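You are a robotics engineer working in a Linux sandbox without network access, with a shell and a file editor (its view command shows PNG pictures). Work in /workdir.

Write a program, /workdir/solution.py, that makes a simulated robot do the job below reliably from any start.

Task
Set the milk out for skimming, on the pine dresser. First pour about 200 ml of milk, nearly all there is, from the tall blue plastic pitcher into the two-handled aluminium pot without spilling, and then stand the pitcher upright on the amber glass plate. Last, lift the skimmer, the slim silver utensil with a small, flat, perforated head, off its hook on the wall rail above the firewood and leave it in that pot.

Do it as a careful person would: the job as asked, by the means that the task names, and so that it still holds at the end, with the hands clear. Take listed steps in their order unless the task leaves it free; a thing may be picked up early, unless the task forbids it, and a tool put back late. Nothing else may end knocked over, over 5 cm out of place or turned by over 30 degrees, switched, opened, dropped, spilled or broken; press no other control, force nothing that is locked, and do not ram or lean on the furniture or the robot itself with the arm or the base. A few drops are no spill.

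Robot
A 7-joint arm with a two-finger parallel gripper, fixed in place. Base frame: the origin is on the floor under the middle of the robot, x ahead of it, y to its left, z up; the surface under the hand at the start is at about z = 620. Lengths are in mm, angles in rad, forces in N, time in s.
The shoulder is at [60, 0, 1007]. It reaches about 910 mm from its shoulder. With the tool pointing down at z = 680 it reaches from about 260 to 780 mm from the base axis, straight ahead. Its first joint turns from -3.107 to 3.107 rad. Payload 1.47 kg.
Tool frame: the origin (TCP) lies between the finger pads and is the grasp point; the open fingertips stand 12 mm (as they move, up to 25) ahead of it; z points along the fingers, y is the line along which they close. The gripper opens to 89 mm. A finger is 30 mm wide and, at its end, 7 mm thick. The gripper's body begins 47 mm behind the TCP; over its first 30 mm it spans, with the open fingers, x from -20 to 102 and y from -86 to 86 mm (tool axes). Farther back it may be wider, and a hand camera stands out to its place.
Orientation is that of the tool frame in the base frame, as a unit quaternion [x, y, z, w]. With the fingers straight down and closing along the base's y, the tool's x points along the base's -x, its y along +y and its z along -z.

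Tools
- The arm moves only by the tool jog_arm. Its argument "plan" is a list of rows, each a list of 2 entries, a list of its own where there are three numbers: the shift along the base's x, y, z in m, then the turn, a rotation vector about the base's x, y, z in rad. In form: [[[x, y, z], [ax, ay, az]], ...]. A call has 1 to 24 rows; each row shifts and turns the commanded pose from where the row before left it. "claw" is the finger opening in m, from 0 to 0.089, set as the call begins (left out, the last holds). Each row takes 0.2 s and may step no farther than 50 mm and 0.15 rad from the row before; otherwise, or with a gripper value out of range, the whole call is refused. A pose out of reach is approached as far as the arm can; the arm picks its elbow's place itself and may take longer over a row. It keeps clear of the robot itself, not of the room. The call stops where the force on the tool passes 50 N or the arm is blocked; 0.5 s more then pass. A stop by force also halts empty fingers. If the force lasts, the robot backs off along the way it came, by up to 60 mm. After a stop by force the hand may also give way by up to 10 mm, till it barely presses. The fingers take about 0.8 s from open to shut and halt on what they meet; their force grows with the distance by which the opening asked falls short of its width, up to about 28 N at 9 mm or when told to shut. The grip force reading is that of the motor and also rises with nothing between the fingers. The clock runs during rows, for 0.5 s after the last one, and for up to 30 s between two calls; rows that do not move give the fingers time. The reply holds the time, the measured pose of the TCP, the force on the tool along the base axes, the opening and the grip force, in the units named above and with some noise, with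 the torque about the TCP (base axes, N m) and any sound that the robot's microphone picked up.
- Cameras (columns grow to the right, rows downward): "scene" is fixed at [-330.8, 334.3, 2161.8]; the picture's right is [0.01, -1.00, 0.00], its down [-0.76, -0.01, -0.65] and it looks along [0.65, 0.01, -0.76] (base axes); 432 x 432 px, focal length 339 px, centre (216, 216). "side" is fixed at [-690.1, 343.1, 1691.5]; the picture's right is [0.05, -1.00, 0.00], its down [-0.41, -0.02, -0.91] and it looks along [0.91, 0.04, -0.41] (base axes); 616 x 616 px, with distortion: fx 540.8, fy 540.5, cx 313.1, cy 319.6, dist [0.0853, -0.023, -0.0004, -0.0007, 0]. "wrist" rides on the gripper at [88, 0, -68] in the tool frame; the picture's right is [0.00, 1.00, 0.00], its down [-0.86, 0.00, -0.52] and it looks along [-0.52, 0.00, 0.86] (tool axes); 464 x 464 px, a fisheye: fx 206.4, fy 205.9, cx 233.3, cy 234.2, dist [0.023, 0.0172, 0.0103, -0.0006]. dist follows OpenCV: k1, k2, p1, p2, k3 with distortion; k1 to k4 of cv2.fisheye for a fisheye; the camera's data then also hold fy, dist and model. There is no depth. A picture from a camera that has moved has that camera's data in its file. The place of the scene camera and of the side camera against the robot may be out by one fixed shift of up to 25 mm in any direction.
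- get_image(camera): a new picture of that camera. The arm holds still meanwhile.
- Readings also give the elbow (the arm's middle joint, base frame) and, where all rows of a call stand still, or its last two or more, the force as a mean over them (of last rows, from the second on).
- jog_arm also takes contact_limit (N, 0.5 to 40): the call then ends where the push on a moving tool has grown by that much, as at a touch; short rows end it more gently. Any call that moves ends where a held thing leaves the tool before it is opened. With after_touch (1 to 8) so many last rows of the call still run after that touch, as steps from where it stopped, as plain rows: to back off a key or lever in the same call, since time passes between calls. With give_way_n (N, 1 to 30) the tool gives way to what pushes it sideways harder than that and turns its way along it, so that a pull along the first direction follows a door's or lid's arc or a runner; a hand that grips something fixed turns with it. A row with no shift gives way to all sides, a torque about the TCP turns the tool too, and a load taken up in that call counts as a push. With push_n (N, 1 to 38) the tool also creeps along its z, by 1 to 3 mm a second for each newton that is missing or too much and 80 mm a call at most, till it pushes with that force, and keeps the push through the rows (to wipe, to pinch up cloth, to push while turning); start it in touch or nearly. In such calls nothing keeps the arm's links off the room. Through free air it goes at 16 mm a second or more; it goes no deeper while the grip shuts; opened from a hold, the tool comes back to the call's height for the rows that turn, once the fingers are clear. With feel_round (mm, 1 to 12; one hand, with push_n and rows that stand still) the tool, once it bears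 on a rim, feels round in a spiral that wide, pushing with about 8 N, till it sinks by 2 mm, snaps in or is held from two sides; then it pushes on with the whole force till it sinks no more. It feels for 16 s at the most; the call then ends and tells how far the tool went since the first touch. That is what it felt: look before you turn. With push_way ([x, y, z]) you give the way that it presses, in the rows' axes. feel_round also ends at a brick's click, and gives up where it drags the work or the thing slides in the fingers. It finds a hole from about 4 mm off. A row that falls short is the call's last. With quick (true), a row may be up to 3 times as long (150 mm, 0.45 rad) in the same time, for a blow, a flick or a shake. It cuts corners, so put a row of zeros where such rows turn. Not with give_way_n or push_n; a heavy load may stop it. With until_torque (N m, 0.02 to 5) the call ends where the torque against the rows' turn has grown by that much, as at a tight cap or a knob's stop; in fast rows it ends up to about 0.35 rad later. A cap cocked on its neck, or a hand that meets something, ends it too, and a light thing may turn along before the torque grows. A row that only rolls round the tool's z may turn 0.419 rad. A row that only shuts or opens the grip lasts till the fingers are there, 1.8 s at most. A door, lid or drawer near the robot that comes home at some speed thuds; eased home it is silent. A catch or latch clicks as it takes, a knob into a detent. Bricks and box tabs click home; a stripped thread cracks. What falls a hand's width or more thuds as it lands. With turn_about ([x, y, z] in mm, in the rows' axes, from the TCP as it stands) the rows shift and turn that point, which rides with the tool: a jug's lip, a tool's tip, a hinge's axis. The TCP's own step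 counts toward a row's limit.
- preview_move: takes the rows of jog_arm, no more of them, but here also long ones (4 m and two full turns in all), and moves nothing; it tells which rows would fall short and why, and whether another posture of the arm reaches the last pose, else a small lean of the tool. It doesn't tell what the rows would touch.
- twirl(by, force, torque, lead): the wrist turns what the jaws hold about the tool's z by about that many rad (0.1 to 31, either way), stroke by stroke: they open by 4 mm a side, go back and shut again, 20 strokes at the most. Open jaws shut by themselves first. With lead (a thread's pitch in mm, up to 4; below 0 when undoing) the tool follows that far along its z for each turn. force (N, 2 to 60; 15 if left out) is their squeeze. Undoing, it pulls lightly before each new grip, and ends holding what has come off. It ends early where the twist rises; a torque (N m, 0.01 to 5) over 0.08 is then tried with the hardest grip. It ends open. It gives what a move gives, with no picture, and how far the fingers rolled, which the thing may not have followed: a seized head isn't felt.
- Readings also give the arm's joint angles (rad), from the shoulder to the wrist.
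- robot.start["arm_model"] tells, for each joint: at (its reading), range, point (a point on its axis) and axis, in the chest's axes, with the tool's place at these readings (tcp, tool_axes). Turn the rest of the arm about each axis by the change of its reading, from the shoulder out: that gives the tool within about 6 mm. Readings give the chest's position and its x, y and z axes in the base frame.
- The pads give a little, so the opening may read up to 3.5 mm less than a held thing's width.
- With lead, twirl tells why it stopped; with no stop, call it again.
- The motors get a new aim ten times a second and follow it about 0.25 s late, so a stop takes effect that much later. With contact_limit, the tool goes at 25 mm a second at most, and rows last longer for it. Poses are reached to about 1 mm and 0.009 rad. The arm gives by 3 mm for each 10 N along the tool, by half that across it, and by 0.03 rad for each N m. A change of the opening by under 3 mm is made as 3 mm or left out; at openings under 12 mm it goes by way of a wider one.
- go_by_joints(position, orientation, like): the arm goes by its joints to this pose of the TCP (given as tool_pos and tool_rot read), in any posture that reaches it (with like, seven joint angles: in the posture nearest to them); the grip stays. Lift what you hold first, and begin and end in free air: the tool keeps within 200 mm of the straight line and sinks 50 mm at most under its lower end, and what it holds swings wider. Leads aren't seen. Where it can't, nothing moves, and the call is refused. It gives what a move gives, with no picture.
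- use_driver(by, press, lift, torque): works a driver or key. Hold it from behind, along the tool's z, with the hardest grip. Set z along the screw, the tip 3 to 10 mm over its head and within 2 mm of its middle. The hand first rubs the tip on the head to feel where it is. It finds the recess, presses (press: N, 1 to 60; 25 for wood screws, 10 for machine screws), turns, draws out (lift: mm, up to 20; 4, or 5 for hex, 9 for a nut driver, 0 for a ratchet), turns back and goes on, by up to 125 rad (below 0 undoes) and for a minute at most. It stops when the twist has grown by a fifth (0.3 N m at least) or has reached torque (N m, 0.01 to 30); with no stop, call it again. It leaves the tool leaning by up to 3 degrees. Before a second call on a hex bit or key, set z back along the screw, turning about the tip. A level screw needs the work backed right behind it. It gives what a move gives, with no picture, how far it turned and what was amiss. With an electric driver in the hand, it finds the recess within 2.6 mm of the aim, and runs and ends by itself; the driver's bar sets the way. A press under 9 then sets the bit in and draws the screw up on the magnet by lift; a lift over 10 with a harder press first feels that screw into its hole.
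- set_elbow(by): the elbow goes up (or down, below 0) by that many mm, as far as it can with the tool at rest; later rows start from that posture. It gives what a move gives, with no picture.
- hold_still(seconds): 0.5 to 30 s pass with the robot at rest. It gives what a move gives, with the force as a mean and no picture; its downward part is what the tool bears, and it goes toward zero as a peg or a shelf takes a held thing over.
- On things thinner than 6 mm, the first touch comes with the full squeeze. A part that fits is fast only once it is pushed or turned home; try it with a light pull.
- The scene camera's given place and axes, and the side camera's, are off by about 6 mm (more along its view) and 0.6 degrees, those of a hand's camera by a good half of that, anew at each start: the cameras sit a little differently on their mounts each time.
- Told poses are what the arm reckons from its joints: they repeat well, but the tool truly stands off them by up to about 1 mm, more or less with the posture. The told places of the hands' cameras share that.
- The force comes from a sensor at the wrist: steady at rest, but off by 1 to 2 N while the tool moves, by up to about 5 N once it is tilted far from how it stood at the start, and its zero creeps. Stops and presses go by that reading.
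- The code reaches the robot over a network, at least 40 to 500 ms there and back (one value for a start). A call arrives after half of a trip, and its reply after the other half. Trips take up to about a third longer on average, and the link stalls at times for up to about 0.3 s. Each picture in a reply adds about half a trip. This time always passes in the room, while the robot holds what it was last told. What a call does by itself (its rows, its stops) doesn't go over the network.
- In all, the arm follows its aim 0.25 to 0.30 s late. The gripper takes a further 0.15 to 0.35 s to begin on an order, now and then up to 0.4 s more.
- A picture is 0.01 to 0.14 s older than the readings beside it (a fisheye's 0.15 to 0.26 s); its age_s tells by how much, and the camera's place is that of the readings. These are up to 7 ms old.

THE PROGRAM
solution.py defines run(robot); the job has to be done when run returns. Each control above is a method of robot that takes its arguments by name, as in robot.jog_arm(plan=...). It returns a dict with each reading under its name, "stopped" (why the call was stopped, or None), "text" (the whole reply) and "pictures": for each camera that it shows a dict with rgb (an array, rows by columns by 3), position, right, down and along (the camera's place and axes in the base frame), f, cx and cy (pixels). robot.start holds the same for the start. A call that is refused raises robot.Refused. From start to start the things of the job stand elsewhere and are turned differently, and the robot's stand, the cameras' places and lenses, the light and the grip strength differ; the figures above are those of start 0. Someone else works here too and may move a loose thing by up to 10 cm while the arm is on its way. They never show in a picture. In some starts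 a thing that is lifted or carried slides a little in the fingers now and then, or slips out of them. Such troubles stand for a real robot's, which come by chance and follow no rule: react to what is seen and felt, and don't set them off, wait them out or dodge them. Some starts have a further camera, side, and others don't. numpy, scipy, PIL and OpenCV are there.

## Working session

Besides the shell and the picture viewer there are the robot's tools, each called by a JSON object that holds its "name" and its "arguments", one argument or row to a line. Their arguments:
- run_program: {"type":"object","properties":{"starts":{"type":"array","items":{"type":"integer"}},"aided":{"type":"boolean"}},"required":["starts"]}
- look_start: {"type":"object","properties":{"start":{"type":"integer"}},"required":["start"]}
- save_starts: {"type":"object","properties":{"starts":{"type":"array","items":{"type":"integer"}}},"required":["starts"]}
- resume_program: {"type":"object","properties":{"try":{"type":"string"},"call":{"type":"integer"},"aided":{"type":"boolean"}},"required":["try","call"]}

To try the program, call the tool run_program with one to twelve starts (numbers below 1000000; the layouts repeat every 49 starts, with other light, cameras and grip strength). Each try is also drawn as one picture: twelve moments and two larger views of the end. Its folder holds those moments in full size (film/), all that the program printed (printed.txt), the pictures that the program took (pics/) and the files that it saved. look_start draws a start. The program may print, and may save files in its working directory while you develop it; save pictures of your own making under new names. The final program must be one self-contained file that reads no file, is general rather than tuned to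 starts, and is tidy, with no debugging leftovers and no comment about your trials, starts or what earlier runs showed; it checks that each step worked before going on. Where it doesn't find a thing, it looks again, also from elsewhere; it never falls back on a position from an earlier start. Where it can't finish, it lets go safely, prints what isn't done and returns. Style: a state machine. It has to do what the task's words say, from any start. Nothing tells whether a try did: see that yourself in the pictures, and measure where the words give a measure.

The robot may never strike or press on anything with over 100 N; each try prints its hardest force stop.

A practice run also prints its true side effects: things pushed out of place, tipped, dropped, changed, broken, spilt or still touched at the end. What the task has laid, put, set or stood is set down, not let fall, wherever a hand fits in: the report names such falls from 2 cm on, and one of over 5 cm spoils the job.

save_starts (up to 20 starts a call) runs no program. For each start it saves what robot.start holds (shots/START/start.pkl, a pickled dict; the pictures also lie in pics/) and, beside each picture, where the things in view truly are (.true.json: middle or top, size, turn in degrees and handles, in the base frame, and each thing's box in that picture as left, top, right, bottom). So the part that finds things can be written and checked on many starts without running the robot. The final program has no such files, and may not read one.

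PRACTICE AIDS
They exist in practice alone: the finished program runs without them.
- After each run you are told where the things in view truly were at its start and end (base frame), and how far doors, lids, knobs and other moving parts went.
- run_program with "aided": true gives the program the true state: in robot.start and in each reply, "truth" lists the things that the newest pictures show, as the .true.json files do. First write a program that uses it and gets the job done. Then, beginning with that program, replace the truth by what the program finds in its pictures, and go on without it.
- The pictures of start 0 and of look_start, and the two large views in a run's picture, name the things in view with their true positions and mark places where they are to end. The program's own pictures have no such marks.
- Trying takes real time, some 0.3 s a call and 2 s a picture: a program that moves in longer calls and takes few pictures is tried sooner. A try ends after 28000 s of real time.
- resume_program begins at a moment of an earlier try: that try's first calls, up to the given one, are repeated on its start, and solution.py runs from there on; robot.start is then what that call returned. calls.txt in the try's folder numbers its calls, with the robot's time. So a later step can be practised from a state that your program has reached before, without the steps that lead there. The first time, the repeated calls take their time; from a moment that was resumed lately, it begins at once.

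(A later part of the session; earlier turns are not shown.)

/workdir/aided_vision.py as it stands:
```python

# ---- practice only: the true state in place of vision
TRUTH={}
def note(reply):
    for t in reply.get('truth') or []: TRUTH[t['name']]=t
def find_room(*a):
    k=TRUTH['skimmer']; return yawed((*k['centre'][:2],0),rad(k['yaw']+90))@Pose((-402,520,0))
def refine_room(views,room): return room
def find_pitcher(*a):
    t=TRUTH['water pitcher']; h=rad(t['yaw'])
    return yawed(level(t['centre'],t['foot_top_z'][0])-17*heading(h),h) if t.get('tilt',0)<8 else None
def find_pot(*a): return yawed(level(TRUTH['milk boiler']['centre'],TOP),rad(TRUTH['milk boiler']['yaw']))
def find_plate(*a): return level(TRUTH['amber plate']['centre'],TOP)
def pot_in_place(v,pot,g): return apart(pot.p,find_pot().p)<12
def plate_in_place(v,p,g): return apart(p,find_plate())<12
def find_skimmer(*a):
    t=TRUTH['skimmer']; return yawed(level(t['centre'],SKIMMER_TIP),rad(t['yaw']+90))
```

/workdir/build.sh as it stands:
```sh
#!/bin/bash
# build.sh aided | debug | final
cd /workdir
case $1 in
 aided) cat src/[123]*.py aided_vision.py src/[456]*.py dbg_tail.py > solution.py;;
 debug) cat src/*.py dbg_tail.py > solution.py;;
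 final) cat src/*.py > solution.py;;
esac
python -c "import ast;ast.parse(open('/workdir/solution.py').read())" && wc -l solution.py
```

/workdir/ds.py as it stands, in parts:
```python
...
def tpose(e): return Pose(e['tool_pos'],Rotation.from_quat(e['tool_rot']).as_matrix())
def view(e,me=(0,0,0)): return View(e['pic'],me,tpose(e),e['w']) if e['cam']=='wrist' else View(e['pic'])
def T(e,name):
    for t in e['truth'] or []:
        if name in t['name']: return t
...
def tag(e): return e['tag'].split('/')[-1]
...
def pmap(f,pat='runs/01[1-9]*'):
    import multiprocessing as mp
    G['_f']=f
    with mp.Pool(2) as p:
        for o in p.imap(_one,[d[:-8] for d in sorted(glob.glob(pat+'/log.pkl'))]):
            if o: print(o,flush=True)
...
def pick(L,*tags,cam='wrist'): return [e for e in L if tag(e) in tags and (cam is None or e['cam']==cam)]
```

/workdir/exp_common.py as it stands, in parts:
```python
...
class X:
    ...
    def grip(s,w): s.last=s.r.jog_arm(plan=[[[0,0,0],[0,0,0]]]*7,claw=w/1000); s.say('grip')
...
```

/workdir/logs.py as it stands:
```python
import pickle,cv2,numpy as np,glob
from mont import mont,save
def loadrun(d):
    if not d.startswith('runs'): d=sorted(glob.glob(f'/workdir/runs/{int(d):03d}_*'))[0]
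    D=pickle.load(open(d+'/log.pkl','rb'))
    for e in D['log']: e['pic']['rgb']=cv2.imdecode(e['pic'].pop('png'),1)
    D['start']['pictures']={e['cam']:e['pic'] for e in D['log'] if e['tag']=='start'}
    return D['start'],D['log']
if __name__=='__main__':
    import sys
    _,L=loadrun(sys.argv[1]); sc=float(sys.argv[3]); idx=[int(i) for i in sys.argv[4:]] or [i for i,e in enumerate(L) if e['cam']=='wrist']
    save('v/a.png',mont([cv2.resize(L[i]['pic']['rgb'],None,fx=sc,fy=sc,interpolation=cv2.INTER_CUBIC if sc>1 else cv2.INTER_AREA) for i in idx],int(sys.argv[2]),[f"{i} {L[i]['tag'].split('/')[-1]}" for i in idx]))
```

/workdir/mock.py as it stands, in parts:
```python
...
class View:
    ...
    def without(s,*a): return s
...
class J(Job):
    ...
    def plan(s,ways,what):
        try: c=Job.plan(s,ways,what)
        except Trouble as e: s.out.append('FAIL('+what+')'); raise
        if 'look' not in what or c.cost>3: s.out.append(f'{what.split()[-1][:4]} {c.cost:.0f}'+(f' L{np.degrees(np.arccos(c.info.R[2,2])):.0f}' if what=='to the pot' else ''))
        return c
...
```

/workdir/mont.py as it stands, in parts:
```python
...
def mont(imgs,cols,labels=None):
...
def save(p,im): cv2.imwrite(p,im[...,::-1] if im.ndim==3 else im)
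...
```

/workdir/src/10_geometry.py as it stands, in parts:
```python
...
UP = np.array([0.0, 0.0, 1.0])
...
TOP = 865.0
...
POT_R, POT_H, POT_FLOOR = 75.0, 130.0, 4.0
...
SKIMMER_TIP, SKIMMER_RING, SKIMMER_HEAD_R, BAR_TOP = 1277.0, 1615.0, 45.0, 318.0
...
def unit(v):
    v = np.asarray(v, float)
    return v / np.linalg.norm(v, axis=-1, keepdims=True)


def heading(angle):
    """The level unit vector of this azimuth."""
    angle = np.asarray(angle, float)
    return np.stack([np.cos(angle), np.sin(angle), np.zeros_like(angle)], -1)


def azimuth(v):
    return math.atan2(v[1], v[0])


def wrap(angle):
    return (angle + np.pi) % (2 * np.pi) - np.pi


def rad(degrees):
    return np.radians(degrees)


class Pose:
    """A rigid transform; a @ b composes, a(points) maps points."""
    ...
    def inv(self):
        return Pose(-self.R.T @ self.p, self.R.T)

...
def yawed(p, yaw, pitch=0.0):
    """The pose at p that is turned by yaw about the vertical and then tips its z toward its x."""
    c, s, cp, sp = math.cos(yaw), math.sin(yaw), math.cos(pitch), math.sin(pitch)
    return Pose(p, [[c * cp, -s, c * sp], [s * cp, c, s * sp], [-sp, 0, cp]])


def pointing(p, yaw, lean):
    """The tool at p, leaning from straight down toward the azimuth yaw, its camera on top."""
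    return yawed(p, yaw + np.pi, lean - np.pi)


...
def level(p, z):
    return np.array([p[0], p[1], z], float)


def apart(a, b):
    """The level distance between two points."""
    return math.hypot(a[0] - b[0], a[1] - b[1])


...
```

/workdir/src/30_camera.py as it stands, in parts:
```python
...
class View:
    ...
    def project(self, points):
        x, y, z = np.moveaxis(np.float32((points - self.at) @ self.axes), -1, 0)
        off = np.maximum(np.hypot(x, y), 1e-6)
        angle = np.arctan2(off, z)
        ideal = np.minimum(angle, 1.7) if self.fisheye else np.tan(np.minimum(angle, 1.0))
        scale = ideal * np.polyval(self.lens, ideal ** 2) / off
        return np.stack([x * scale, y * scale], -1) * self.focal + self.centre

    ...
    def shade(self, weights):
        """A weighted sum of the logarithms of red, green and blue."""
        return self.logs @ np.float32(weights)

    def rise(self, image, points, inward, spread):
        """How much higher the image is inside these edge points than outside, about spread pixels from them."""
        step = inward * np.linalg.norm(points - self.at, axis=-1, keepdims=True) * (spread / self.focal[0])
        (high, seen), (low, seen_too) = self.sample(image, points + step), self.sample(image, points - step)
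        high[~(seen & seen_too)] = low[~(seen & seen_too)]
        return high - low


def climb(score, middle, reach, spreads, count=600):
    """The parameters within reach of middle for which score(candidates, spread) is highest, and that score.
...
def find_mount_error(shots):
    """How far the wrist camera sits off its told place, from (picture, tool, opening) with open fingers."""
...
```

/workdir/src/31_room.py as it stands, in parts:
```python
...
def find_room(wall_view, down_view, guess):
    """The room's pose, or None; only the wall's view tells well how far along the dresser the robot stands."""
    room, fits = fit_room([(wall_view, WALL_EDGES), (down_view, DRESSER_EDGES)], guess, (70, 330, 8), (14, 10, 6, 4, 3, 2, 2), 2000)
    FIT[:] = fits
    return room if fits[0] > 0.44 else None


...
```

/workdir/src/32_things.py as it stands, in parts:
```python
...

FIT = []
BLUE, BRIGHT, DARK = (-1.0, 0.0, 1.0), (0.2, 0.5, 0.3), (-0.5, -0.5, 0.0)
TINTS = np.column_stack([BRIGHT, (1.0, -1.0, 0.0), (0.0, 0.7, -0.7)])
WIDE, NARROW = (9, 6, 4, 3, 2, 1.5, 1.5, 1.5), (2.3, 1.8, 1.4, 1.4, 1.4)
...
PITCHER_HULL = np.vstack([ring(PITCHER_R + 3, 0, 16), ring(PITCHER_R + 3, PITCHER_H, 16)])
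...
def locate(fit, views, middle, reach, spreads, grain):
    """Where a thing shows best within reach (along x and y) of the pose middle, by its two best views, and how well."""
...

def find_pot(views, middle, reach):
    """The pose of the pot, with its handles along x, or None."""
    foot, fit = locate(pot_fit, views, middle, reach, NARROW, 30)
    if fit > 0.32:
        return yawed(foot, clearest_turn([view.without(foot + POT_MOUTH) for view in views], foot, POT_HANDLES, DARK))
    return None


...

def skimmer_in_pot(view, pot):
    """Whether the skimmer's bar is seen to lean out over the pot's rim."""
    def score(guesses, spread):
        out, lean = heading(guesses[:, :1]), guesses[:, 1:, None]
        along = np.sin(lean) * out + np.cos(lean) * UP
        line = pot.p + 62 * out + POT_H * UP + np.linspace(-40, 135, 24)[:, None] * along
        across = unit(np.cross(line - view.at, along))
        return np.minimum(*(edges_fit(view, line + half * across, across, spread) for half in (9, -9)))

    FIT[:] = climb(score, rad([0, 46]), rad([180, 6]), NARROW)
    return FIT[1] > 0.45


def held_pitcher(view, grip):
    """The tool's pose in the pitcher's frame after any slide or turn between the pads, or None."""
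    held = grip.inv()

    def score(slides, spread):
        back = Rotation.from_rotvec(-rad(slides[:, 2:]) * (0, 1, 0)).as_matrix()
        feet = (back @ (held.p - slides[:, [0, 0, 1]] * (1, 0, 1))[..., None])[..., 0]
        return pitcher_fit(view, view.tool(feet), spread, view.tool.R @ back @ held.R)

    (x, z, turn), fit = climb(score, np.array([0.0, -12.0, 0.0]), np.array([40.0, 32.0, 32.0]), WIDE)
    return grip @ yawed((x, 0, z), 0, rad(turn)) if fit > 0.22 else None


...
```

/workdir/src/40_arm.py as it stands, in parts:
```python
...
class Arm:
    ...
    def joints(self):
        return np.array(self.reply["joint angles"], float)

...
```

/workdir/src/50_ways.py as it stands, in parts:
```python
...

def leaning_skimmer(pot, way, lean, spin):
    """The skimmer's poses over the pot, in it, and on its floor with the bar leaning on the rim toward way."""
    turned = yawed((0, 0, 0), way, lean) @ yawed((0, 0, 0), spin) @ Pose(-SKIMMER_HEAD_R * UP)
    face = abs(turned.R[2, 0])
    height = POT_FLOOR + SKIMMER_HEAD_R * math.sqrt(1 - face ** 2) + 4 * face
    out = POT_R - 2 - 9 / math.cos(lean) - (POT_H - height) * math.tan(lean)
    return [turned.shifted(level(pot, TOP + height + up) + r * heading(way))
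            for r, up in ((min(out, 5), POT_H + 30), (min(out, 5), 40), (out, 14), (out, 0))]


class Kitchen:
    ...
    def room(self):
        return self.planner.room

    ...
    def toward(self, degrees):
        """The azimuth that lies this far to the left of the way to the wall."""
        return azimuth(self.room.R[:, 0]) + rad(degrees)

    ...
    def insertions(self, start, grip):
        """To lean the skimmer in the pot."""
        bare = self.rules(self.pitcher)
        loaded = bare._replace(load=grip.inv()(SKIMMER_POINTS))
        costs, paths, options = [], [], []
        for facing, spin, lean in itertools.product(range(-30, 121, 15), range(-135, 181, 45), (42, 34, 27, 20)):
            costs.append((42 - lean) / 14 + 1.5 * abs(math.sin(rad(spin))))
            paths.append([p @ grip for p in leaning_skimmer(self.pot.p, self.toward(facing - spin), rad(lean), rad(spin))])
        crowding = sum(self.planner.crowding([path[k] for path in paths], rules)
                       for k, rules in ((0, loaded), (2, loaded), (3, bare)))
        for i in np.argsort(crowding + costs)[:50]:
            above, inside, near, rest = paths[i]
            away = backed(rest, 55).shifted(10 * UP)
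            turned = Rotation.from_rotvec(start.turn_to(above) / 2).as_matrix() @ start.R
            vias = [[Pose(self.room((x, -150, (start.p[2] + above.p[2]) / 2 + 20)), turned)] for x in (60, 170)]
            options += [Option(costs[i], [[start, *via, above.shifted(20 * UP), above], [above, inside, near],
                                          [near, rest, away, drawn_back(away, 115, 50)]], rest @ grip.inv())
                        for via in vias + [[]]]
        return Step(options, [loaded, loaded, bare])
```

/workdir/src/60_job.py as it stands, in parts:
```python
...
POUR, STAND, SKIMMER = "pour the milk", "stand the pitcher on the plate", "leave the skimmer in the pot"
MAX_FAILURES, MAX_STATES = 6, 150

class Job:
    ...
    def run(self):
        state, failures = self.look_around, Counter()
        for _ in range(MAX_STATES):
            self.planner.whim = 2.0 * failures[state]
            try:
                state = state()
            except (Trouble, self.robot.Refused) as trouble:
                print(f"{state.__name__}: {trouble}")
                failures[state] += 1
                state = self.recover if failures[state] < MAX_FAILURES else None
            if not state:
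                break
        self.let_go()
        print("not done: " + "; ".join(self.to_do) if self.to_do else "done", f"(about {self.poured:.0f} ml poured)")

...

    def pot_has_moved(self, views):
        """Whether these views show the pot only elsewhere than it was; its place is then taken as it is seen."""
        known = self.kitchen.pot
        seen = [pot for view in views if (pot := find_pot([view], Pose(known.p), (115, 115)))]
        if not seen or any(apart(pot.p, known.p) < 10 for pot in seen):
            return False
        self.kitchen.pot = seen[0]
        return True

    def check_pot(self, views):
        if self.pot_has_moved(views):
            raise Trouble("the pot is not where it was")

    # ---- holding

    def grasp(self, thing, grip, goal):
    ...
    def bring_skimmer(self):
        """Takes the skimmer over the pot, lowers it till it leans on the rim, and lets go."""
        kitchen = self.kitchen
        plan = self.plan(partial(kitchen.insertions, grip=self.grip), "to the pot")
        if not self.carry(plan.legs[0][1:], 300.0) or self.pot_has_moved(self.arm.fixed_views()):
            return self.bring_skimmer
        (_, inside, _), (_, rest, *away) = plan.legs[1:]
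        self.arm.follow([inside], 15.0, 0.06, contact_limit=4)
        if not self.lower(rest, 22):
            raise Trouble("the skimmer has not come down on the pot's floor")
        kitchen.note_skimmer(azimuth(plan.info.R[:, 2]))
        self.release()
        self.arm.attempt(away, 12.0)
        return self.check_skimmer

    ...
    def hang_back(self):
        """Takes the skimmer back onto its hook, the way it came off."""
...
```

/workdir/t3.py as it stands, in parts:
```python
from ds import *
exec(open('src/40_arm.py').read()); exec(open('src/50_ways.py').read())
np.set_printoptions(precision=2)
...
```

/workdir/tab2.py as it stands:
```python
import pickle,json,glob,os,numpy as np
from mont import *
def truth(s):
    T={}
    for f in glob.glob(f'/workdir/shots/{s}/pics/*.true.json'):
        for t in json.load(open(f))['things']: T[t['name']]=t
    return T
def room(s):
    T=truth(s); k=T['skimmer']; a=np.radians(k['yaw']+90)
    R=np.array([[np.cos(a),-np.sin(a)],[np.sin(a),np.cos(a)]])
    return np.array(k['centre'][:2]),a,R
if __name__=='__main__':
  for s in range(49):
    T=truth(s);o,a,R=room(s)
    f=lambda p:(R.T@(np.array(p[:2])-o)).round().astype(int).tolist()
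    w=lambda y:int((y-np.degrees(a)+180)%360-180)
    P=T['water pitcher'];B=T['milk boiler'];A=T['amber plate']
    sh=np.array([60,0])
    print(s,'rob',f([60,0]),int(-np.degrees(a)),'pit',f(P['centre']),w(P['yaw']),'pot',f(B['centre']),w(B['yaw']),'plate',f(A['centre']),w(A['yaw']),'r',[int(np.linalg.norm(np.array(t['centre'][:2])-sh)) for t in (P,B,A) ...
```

```bash
cd /workdir && python - <<'EOF'
p='src/50_ways.py'; s=open(p).read()
s=s.replace('''def leaning_skimmer(pot, way, lean, spin):
    """The skimmer's poses over the pot, in it, and on its floor with the bar leaning on the rim toward way."""
    turned = yawed((0, 0, 0), way, lean) @ yawed((0, 0, 0), spin) @ Pose(-SKIMMER_HEAD_R * UP)
    face = abs(turned.R[2, 0])
    height = POT_FLOOR + SKIMMER_HEAD_R * math.sqrt(1 - face ** 2) + 4 * face
    out = POT_R - 2 - 9 / math.cos(lean) - (POT_H - height) * math.tan(lean)
''','''def leaning_skimmer(pot, way, lean, spin, aside):
    """The skimmer's poses over the pot, in it, and on its floor with the bar leaning on the rim toward way."""
    turned = yawed((0, 0, 0), way, lean) @ Pose((0, aside, 0)) @ yawed((0, 0, 0), spin) @ Pose(-SKIMMER_HEAD_R * UP)
    face = abs(turned.R[2, 0])
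    height = POT_FLOOR + SKIMMER_HEAD_R * math.sqrt(1 - face ** 2) + 4 * face
    out = POT_R - 2 - abs(aside) / 5 - 9 / math.cos(lean) - (POT_H - height) * math.tan(lean)
''')
s=s.replace('''        for facing, spin, lean in itertools.product(range(-30, 121, 15), range(-135, 181, 45), (42, 34, 27, 20)):
            costs.append((42 - lean) / 14 + 1.5 * abs(math.sin(rad(spin))))
            paths.append([p @ grip for p in leaning_skimmer(self.pot.p, self.toward(facing - spin), rad(lean), rad(spin))])
''','''        for facing, spin, lean, aside in itertools.product(range(-30, 121, 15), range(-120, 121, 30), (42, 34, 27, 20), (0, 15)):
            way = facing - spin
            poses = leaning_skimmer(self.pot.p, self.toward(way), rad(lean), rad(spin), aside * math.sin(rad(way)))
            costs.append((42 - lean) / 14 + 1.5 * abs(math.sin(rad(spin))) + aside / 15)
            paths.append([pose @ grip for pose in poses])
''')
s=s.replace('''            vias = [[Pose(self.room((x, -150, (start.p[2] + above.p[2]) / 2 + 20)), turned)] for x in (60, 170)]
''','''            vias = ([], [Pose(self.room((80, -150, (start.p[2] + above.p[2]) / 2 + 20)), turned)],
                    [pointing(self.room((170, -330, 1330)), self.toward(-15), rad(65))])
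''').replace("for via in vias + [[]]]","for via in vias]")
open(p,'w').write(s)

p='src/32_things.py'; s=open(p).read()
s=s.replace('''def find_pot(views, middle, reach):
    """The pose of the pot, with its handles along x, or None."""
    foot, fit = locate(pot_fit, views, middle, reach, NARROW, 30)
    if fit > 0.32:''','''def find_pot(views, middle, reach, least=0.32):
    """The pose of the pot, with its handles along x, or None."""
    foot, fit = locate(pot_fit, views, middle, reach, NARROW, 30)
    if fit > least:''')
open(p,'w').write(s)

p='src/60_job.py'; s=open(p).read()
a=s.index('    def pot_has_moved'); b=s.index('    def check_pot')
s=s[:a]+'''    def pot_has_moved(self, views):
        """Whether these views show the pot clearly elsewhere and not where it was; its place is then taken as it is seen."""
        known = Pose(self.kitchen.pot.p)
        if self.holding == "pitcher":
            views = [view.without((self.arm.pose @ self.grip.inv())(PITCHER_HULL)) for view in views]

        def sightings(least):
            return [pot for view in views if (pot := find_pot([view], known, (115, 115), least))]

        if any(apart(pot.p, known.p) < 10 for pot in sightings(0.2)) or not (seen := sightings(0.4)):
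            return False
        self.kitchen.pot = seen[0]
        return True

'''+s[b:]
s=s.replace('''            self.planner.whim = 2.0 * failures[state]
''','''            step = len(self.to_do)
            self.planner.whim = 1.5 * failures[step]
''').replace('''                failures[state] += 1
                state = self.recover if failures[state] < MAX_FAILURES else None
''','''                failures[step] += 1
                state = self.recover if failures[step] < MAX_FAILURES else None
''').replace("MAX_FAILURES, MAX_STATES = 6, 150","MAX_FAILURES, MAX_STATES = 8, 150")
s=s.replace('''        plan = self.plan(partial(kitchen.insertions, grip=self.grip), "to the pot")
''','''        try:
            plan = self.plan(partial(kitchen.insertions, grip=self.grip), "to the pot")
        except NoWay:
            self.hang_back()
            raise
''')
open(p,'w').write(s)
p='mock.py'; s=open(p).read()
s=s.replace("f' L{np.degrees(np.arccos(c.info.R[2,2])):.0f}'","f' L{np.degrees(np.arccos(c.info.R[2,2])):.0f} w{np.degrees(wrap(azimuth(c.info.R[:,2])-s.kitchen.toward(0))):.0f} v{len(c.legs[0])} q{s.arm.joints[5]:.1f}'")
open(p,'w').write(s)
EOF
time python mock.py plain > m2.txt; sed -E 's/rim.*plat [0-9]+//' m2.txt | cut -c1-170 | paste - - | column -t -s$'\t'
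```

```text
real	6m6.714s
user	10m49.482s
sys	0m1.349s
bash: column: command not found
```

```bash
cd /workdir && sed -E 's/rim.*plat [0-9]+//; s/ p[0-9]+ ml[0-9]+//' m2.txt | cut -c1-170 | paste - -
```

```text
0  [J2.2] skim 20 pot 6 L34 w-135 v4 q0.6 23s 	1  [J2.2] skim 8 pot 1 L34 w90 v3 q0.3 14s 
2  [J3.3] skim 17 pot 5 L34 w120 v3 q0.2 17s 	3  [J3.2] skim 12 pot 3 L34 w120 v3 q0.3 13s 
4  [J1.8] skim 9 pot 2 L42 w120 v3 q0.2 11s 	5  [J3.1] skim 11 pot 0 L42 w105 v3 q0.8 9s 
6  [J3.2] skim 9 pot 2 L34 w90 v3 q0.3 9s 	7  [J2.2] skim 8 pot 1 L34 w105 v3 q0.3 10s 
8  [J2.7] skim 11 pot 4 L34 w-150 v3 q0.4 10s 	9  [J2.6] skim 8 pot 1 L34 w120 v3 q0.4 10s 
10  [J2.6] skim 12 pot 4 L34 w105 v3 q0.3 10s 	11  [J2.7] skim 13 pot 3 L34 w90 v3 q0.3 19s 
12 look 4  [J2.2] skim 18 pot 4 L34 w90 v3 q0.6 30s 	13  [J3.3] skim 11 pot 3 L42 w120 v3 q0.4 10s 
14  [J2.3] skim 13 pot 3 L34 w-135 v3 q0.4 18s 	15  [J2.3] skim 9 pot 2 L42 w135 v3 q0.3 13s 
16  [J2.1] skim 13 pot 4 L34 w105 v3 q0.3 12s 	17 look 4 [J0.4]  [J1.8] skim 18 pot 4 L34 w90 v3 q0.6 28s 
18  [J2.0] skim 12 pot 4 L34 w105 v3 q0.3 11s 	19  [J2.1] skim 9 pot 2 L42 w135 v3 q0.3 11s 
20  [J2.8] skim 9 pot 1 L34 w90 v3 q0.4 9s 	21  [J2.5] skim 8 pot 1 L34 w120 v3 q0.4 12s 
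22  [J3.4] skim 5 pot 0 L42 w105 v3 q0.7 9s 	23  [J2.7] skim 13 pot 4 L34 w90 v3 q0.4 11s 
24  [J4.0] skim 8 pot 1 L34 w90 v3 q0.2 8s 	25  [J2.3] skim 13 pot 4 L34 w105 v3 q0.3 12s 
26  [J2.8] skim 8 pot 1 L34 w90 v3 q0.4 13s 	27 look 3  [J1.8] skim 17 pot 4 L34 w90 v3 q0.6 25s 
28  [J3.4] skim 8 pot 1 L34 w105 v3 q0.4 9s 	29  [J2.5] skim 12 pot 3 L42 w120 v3 q0.3 13s 
30  [J1.9] skim 11 pot 4 L34 w105 v3 q0.3 8s 	31  [J2.8] skim 7 pot 1 L34 w-30 v3 q0.4 10s 
32  look 3 [J2.1] skim 12 pot 4 L34 w90 v3 q0.3 9s 	33  [J1.9] skim 13 pot 4 L34 w105 v3 q0.3 11s 
34  [J3.2] skim 8 pot 1 L34 w105 v3 q0.2 10s 	35 look 4  [J3.2] skim 18 pot 4 L34 w90 v3 q0.6 33s 
36  [J3.6] skim 14 pot 4 L34 w-30 v4 q0.5 14s 	37  [J2.7] skim 10 pot 2 L42 w120 v4 q0.4 11s 
38  [J3.2] skim 8 pot 1 L34 w105 v3 q0.3 13s 	39  [J3.3] skim 19 pot 7 L27 w105 v4 q0.5 22s 
40  [J2.6] skim 12 pot 3 L34 w90 v3 q0.4 15s 	41  [J2.3] skim 8 pot 1 L34 w120 v3 q0.3 13s 
42  look 5 [J1.9] skim 12 pot 4 L34 w105 v3 q0.3 13s 	43  look 4 [J1.8] skim 11 pot 4 L34 w105 v3 q0.3 12s 
44  [J2.6] skim 15 pot 4 L34 w90 v3 q0.3 16s 	45  [J2.0] skim 13 pot 4 L34 w-150 v3 q0.4 22s 
46  [J3.6] skim 9 pot 2 L42 w105 v3 q0.4 10s 	47  [J3.7] skim 8 pot 1 L34 w90 v3 q0.4 14s 
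48 look 3  [J2.0] skim 18 pot 4 L34 w90 v3 q0.6 38s 	
```

```bash
cd /workdir; cat > t2.py <<'EOF'
from ds import *
ims=[];lab=[]
def f(n,L,me):
    t=[T(e,'boiler') for e in L if T(e,'boiler')][0]; pot=yawed(level(t['centre'],TOP),rad(t['yaw'])); o=[]
    for e in pick(L,'check_skimmer')+pick(L,'survey','sight_pitcher')[:6]:
        v=view(e,me); skimmer_in_pot(v,pot); o.append(f"{tag(e)[:3]}{FIT[1]*100:.0f}")
        if tag(e)=='check_skimmer':
            im=cv2.resize(e['pic']['rgb'],None,fx=2,fy=2,interpolation=cv2.INTER_CUBIC); c=(v.project(pot((0,0,150))[None])[0]*2).astype(int).clip(200,728)
            ims.append(im[c[1]-200:c[1]+200,c[0]-200:c[0]+200]); lab.append(n)
    print(n,' '.join(o))
for d in sorted(glob.glob('runs/01[35]*')):
    s,L=loadrun(d)
    if pick(L,'check_skimmer'): f(d[5:],L,find_mount_error([(e['pic'],tpose(e),e['w']) for e in L if e['cam']=='wrist' and e['w']>87][:2]))
save('v/a.png',mont(ims,4,lab))
EOF
python t2.py
```

```text
013_start62 che74 sur41 sur29 sig42 sig31 sur42 sur32
013_start69 che82 sur40 sur40 sig29 sig35 sur40 sur42
013_start76 che90 sur32 sur34 sig26 sig24 sur29 sur38
015_start115 che85 sur29 sur44 sig0 sig38 sur27 sur52
015_start133 che91 sur27 sur43 sig15 sig20 sur25 sur52
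015_start145 che91 sur36 sur44 sig23 sig28 sur35 sur41
015_start88 che56 sur47 sur41 sig39 sig31 sig32 sur47
```

View /workdir/v/a.png

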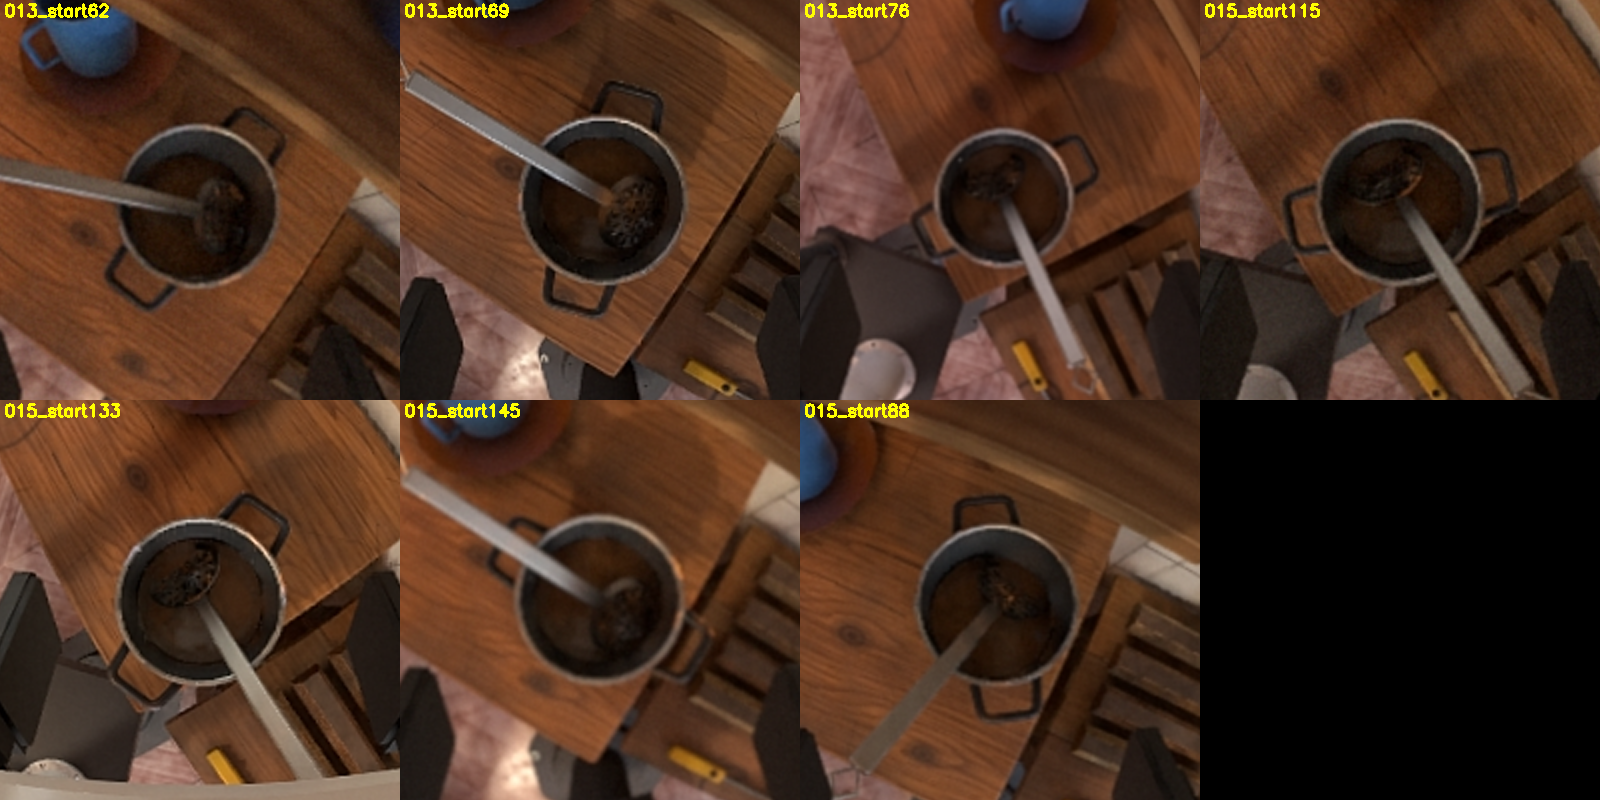

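```bash
cd /workdir && cat > t2.py <<'EOF'
from ds import *
def sip(view,pot,w,sc):
    def score(guesses, spread):
        out, lean = heading(guesses[:, :1]), guesses[:, 1:2, None]
        along = np.sin(lean) * out + np.cos(lean) * UP
        line = pot.p + 62 * out + POT_H * UP + np.linspace(-50, 135, 24)[:, None] * along + guesses[:, 2:, None]*np.cross(UP,out)
        across = unit(np.cross(line - view.at, along))
        rises = [view.rise(view.shade(w), line - 8.5 * side * across, side * across, spread) for side in (1, -1)]
        return np.tanh(np.minimum(*rises) / sc).mean(1)
    return climb(score, np.r_[rad([0, 46]),0], np.r_[rad([180, 6]),20], NARROW)[1]
def f(n,L,me):
    if not pick(L,'check_skimmer'): return
    t=[T(e,'boiler') for e in L if T(e,'boiler')][0]; pot=yawed(level(t['centre'],TOP),rad(t['yaw'])); o=[]
    V=[view(e,me) for e in pick(L,'check_skimmer')+pick(L,'survey','sight_pitcher')[:6]]
    for w,sc in ((BLUE,.25),((-.5,0,1),.3),((0,0,1),.3)):
        r=[sip(v,pot,w,sc)*100 for v in V]; o.append(f'{r[0]:.0f}/{max(r[1:]):.0f}')
    return ' '.join(o)
pmap(f,'runs/01[35]*')
EOF
python t2.py
```

```text
013/62  84/9 91/14 90/18
013/69  89/19 97/30 98/34
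013/76  80/11 94/12 99/17
015/115 79/14 92/9 97/10
015/133 49/11 62/9 66/7
015/145 86/25 96/21 99/23
015/88  81/20 77/18 72/22
```

```bash
cd /workdir && python - <<'EOF'
p='src/32_things.py'; s=open(p).read()
a=s.index('def skimmer_in_pot'); b=s.index('def held_pitcher')
s=s[:a]+'''def skimmer_in_pot(view, pot):
    """Whether the skimmer's bar, greyer than what lies beside it, is seen to lean out over the pot's rim."""
    def score(guesses, spread):
        out, lean, aside = heading(guesses[:, :1]), guesses[:, 1:2, None], guesses[:, 2:, None]
        along = np.sin(lean) * out + np.cos(lean) * UP
        line = pot.p + 62 * out + aside * np.cross(UP, out) + POT_H * UP + np.linspace(-50, 135, 24)[:, None] * along
        across = unit(np.cross(line - view.at, along))
        rises = [view.rise(view.shade(BLUE), line - 8.5 * inward, inward, spread) for inward in (across, -across)]
        return np.tanh(np.minimum(*rises) / 0.25).mean(1)

    return climb(score, np.array([0, rad(44), 0]), np.array([np.pi, rad(8), 20]), NARROW)[1] > 0.33


'''+s[b:]
s=s.replace("FIT = []\n","")
open(p,'w').write(s)
p='src/31_room.py'; s=open(p).read()
s=s.replace("    FIT[:] = fits\n","")
open(p,'w').write(s)
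EOF
grep -n FIT src/*; ./build.sh debug
```

```text
1526 solution.py
```

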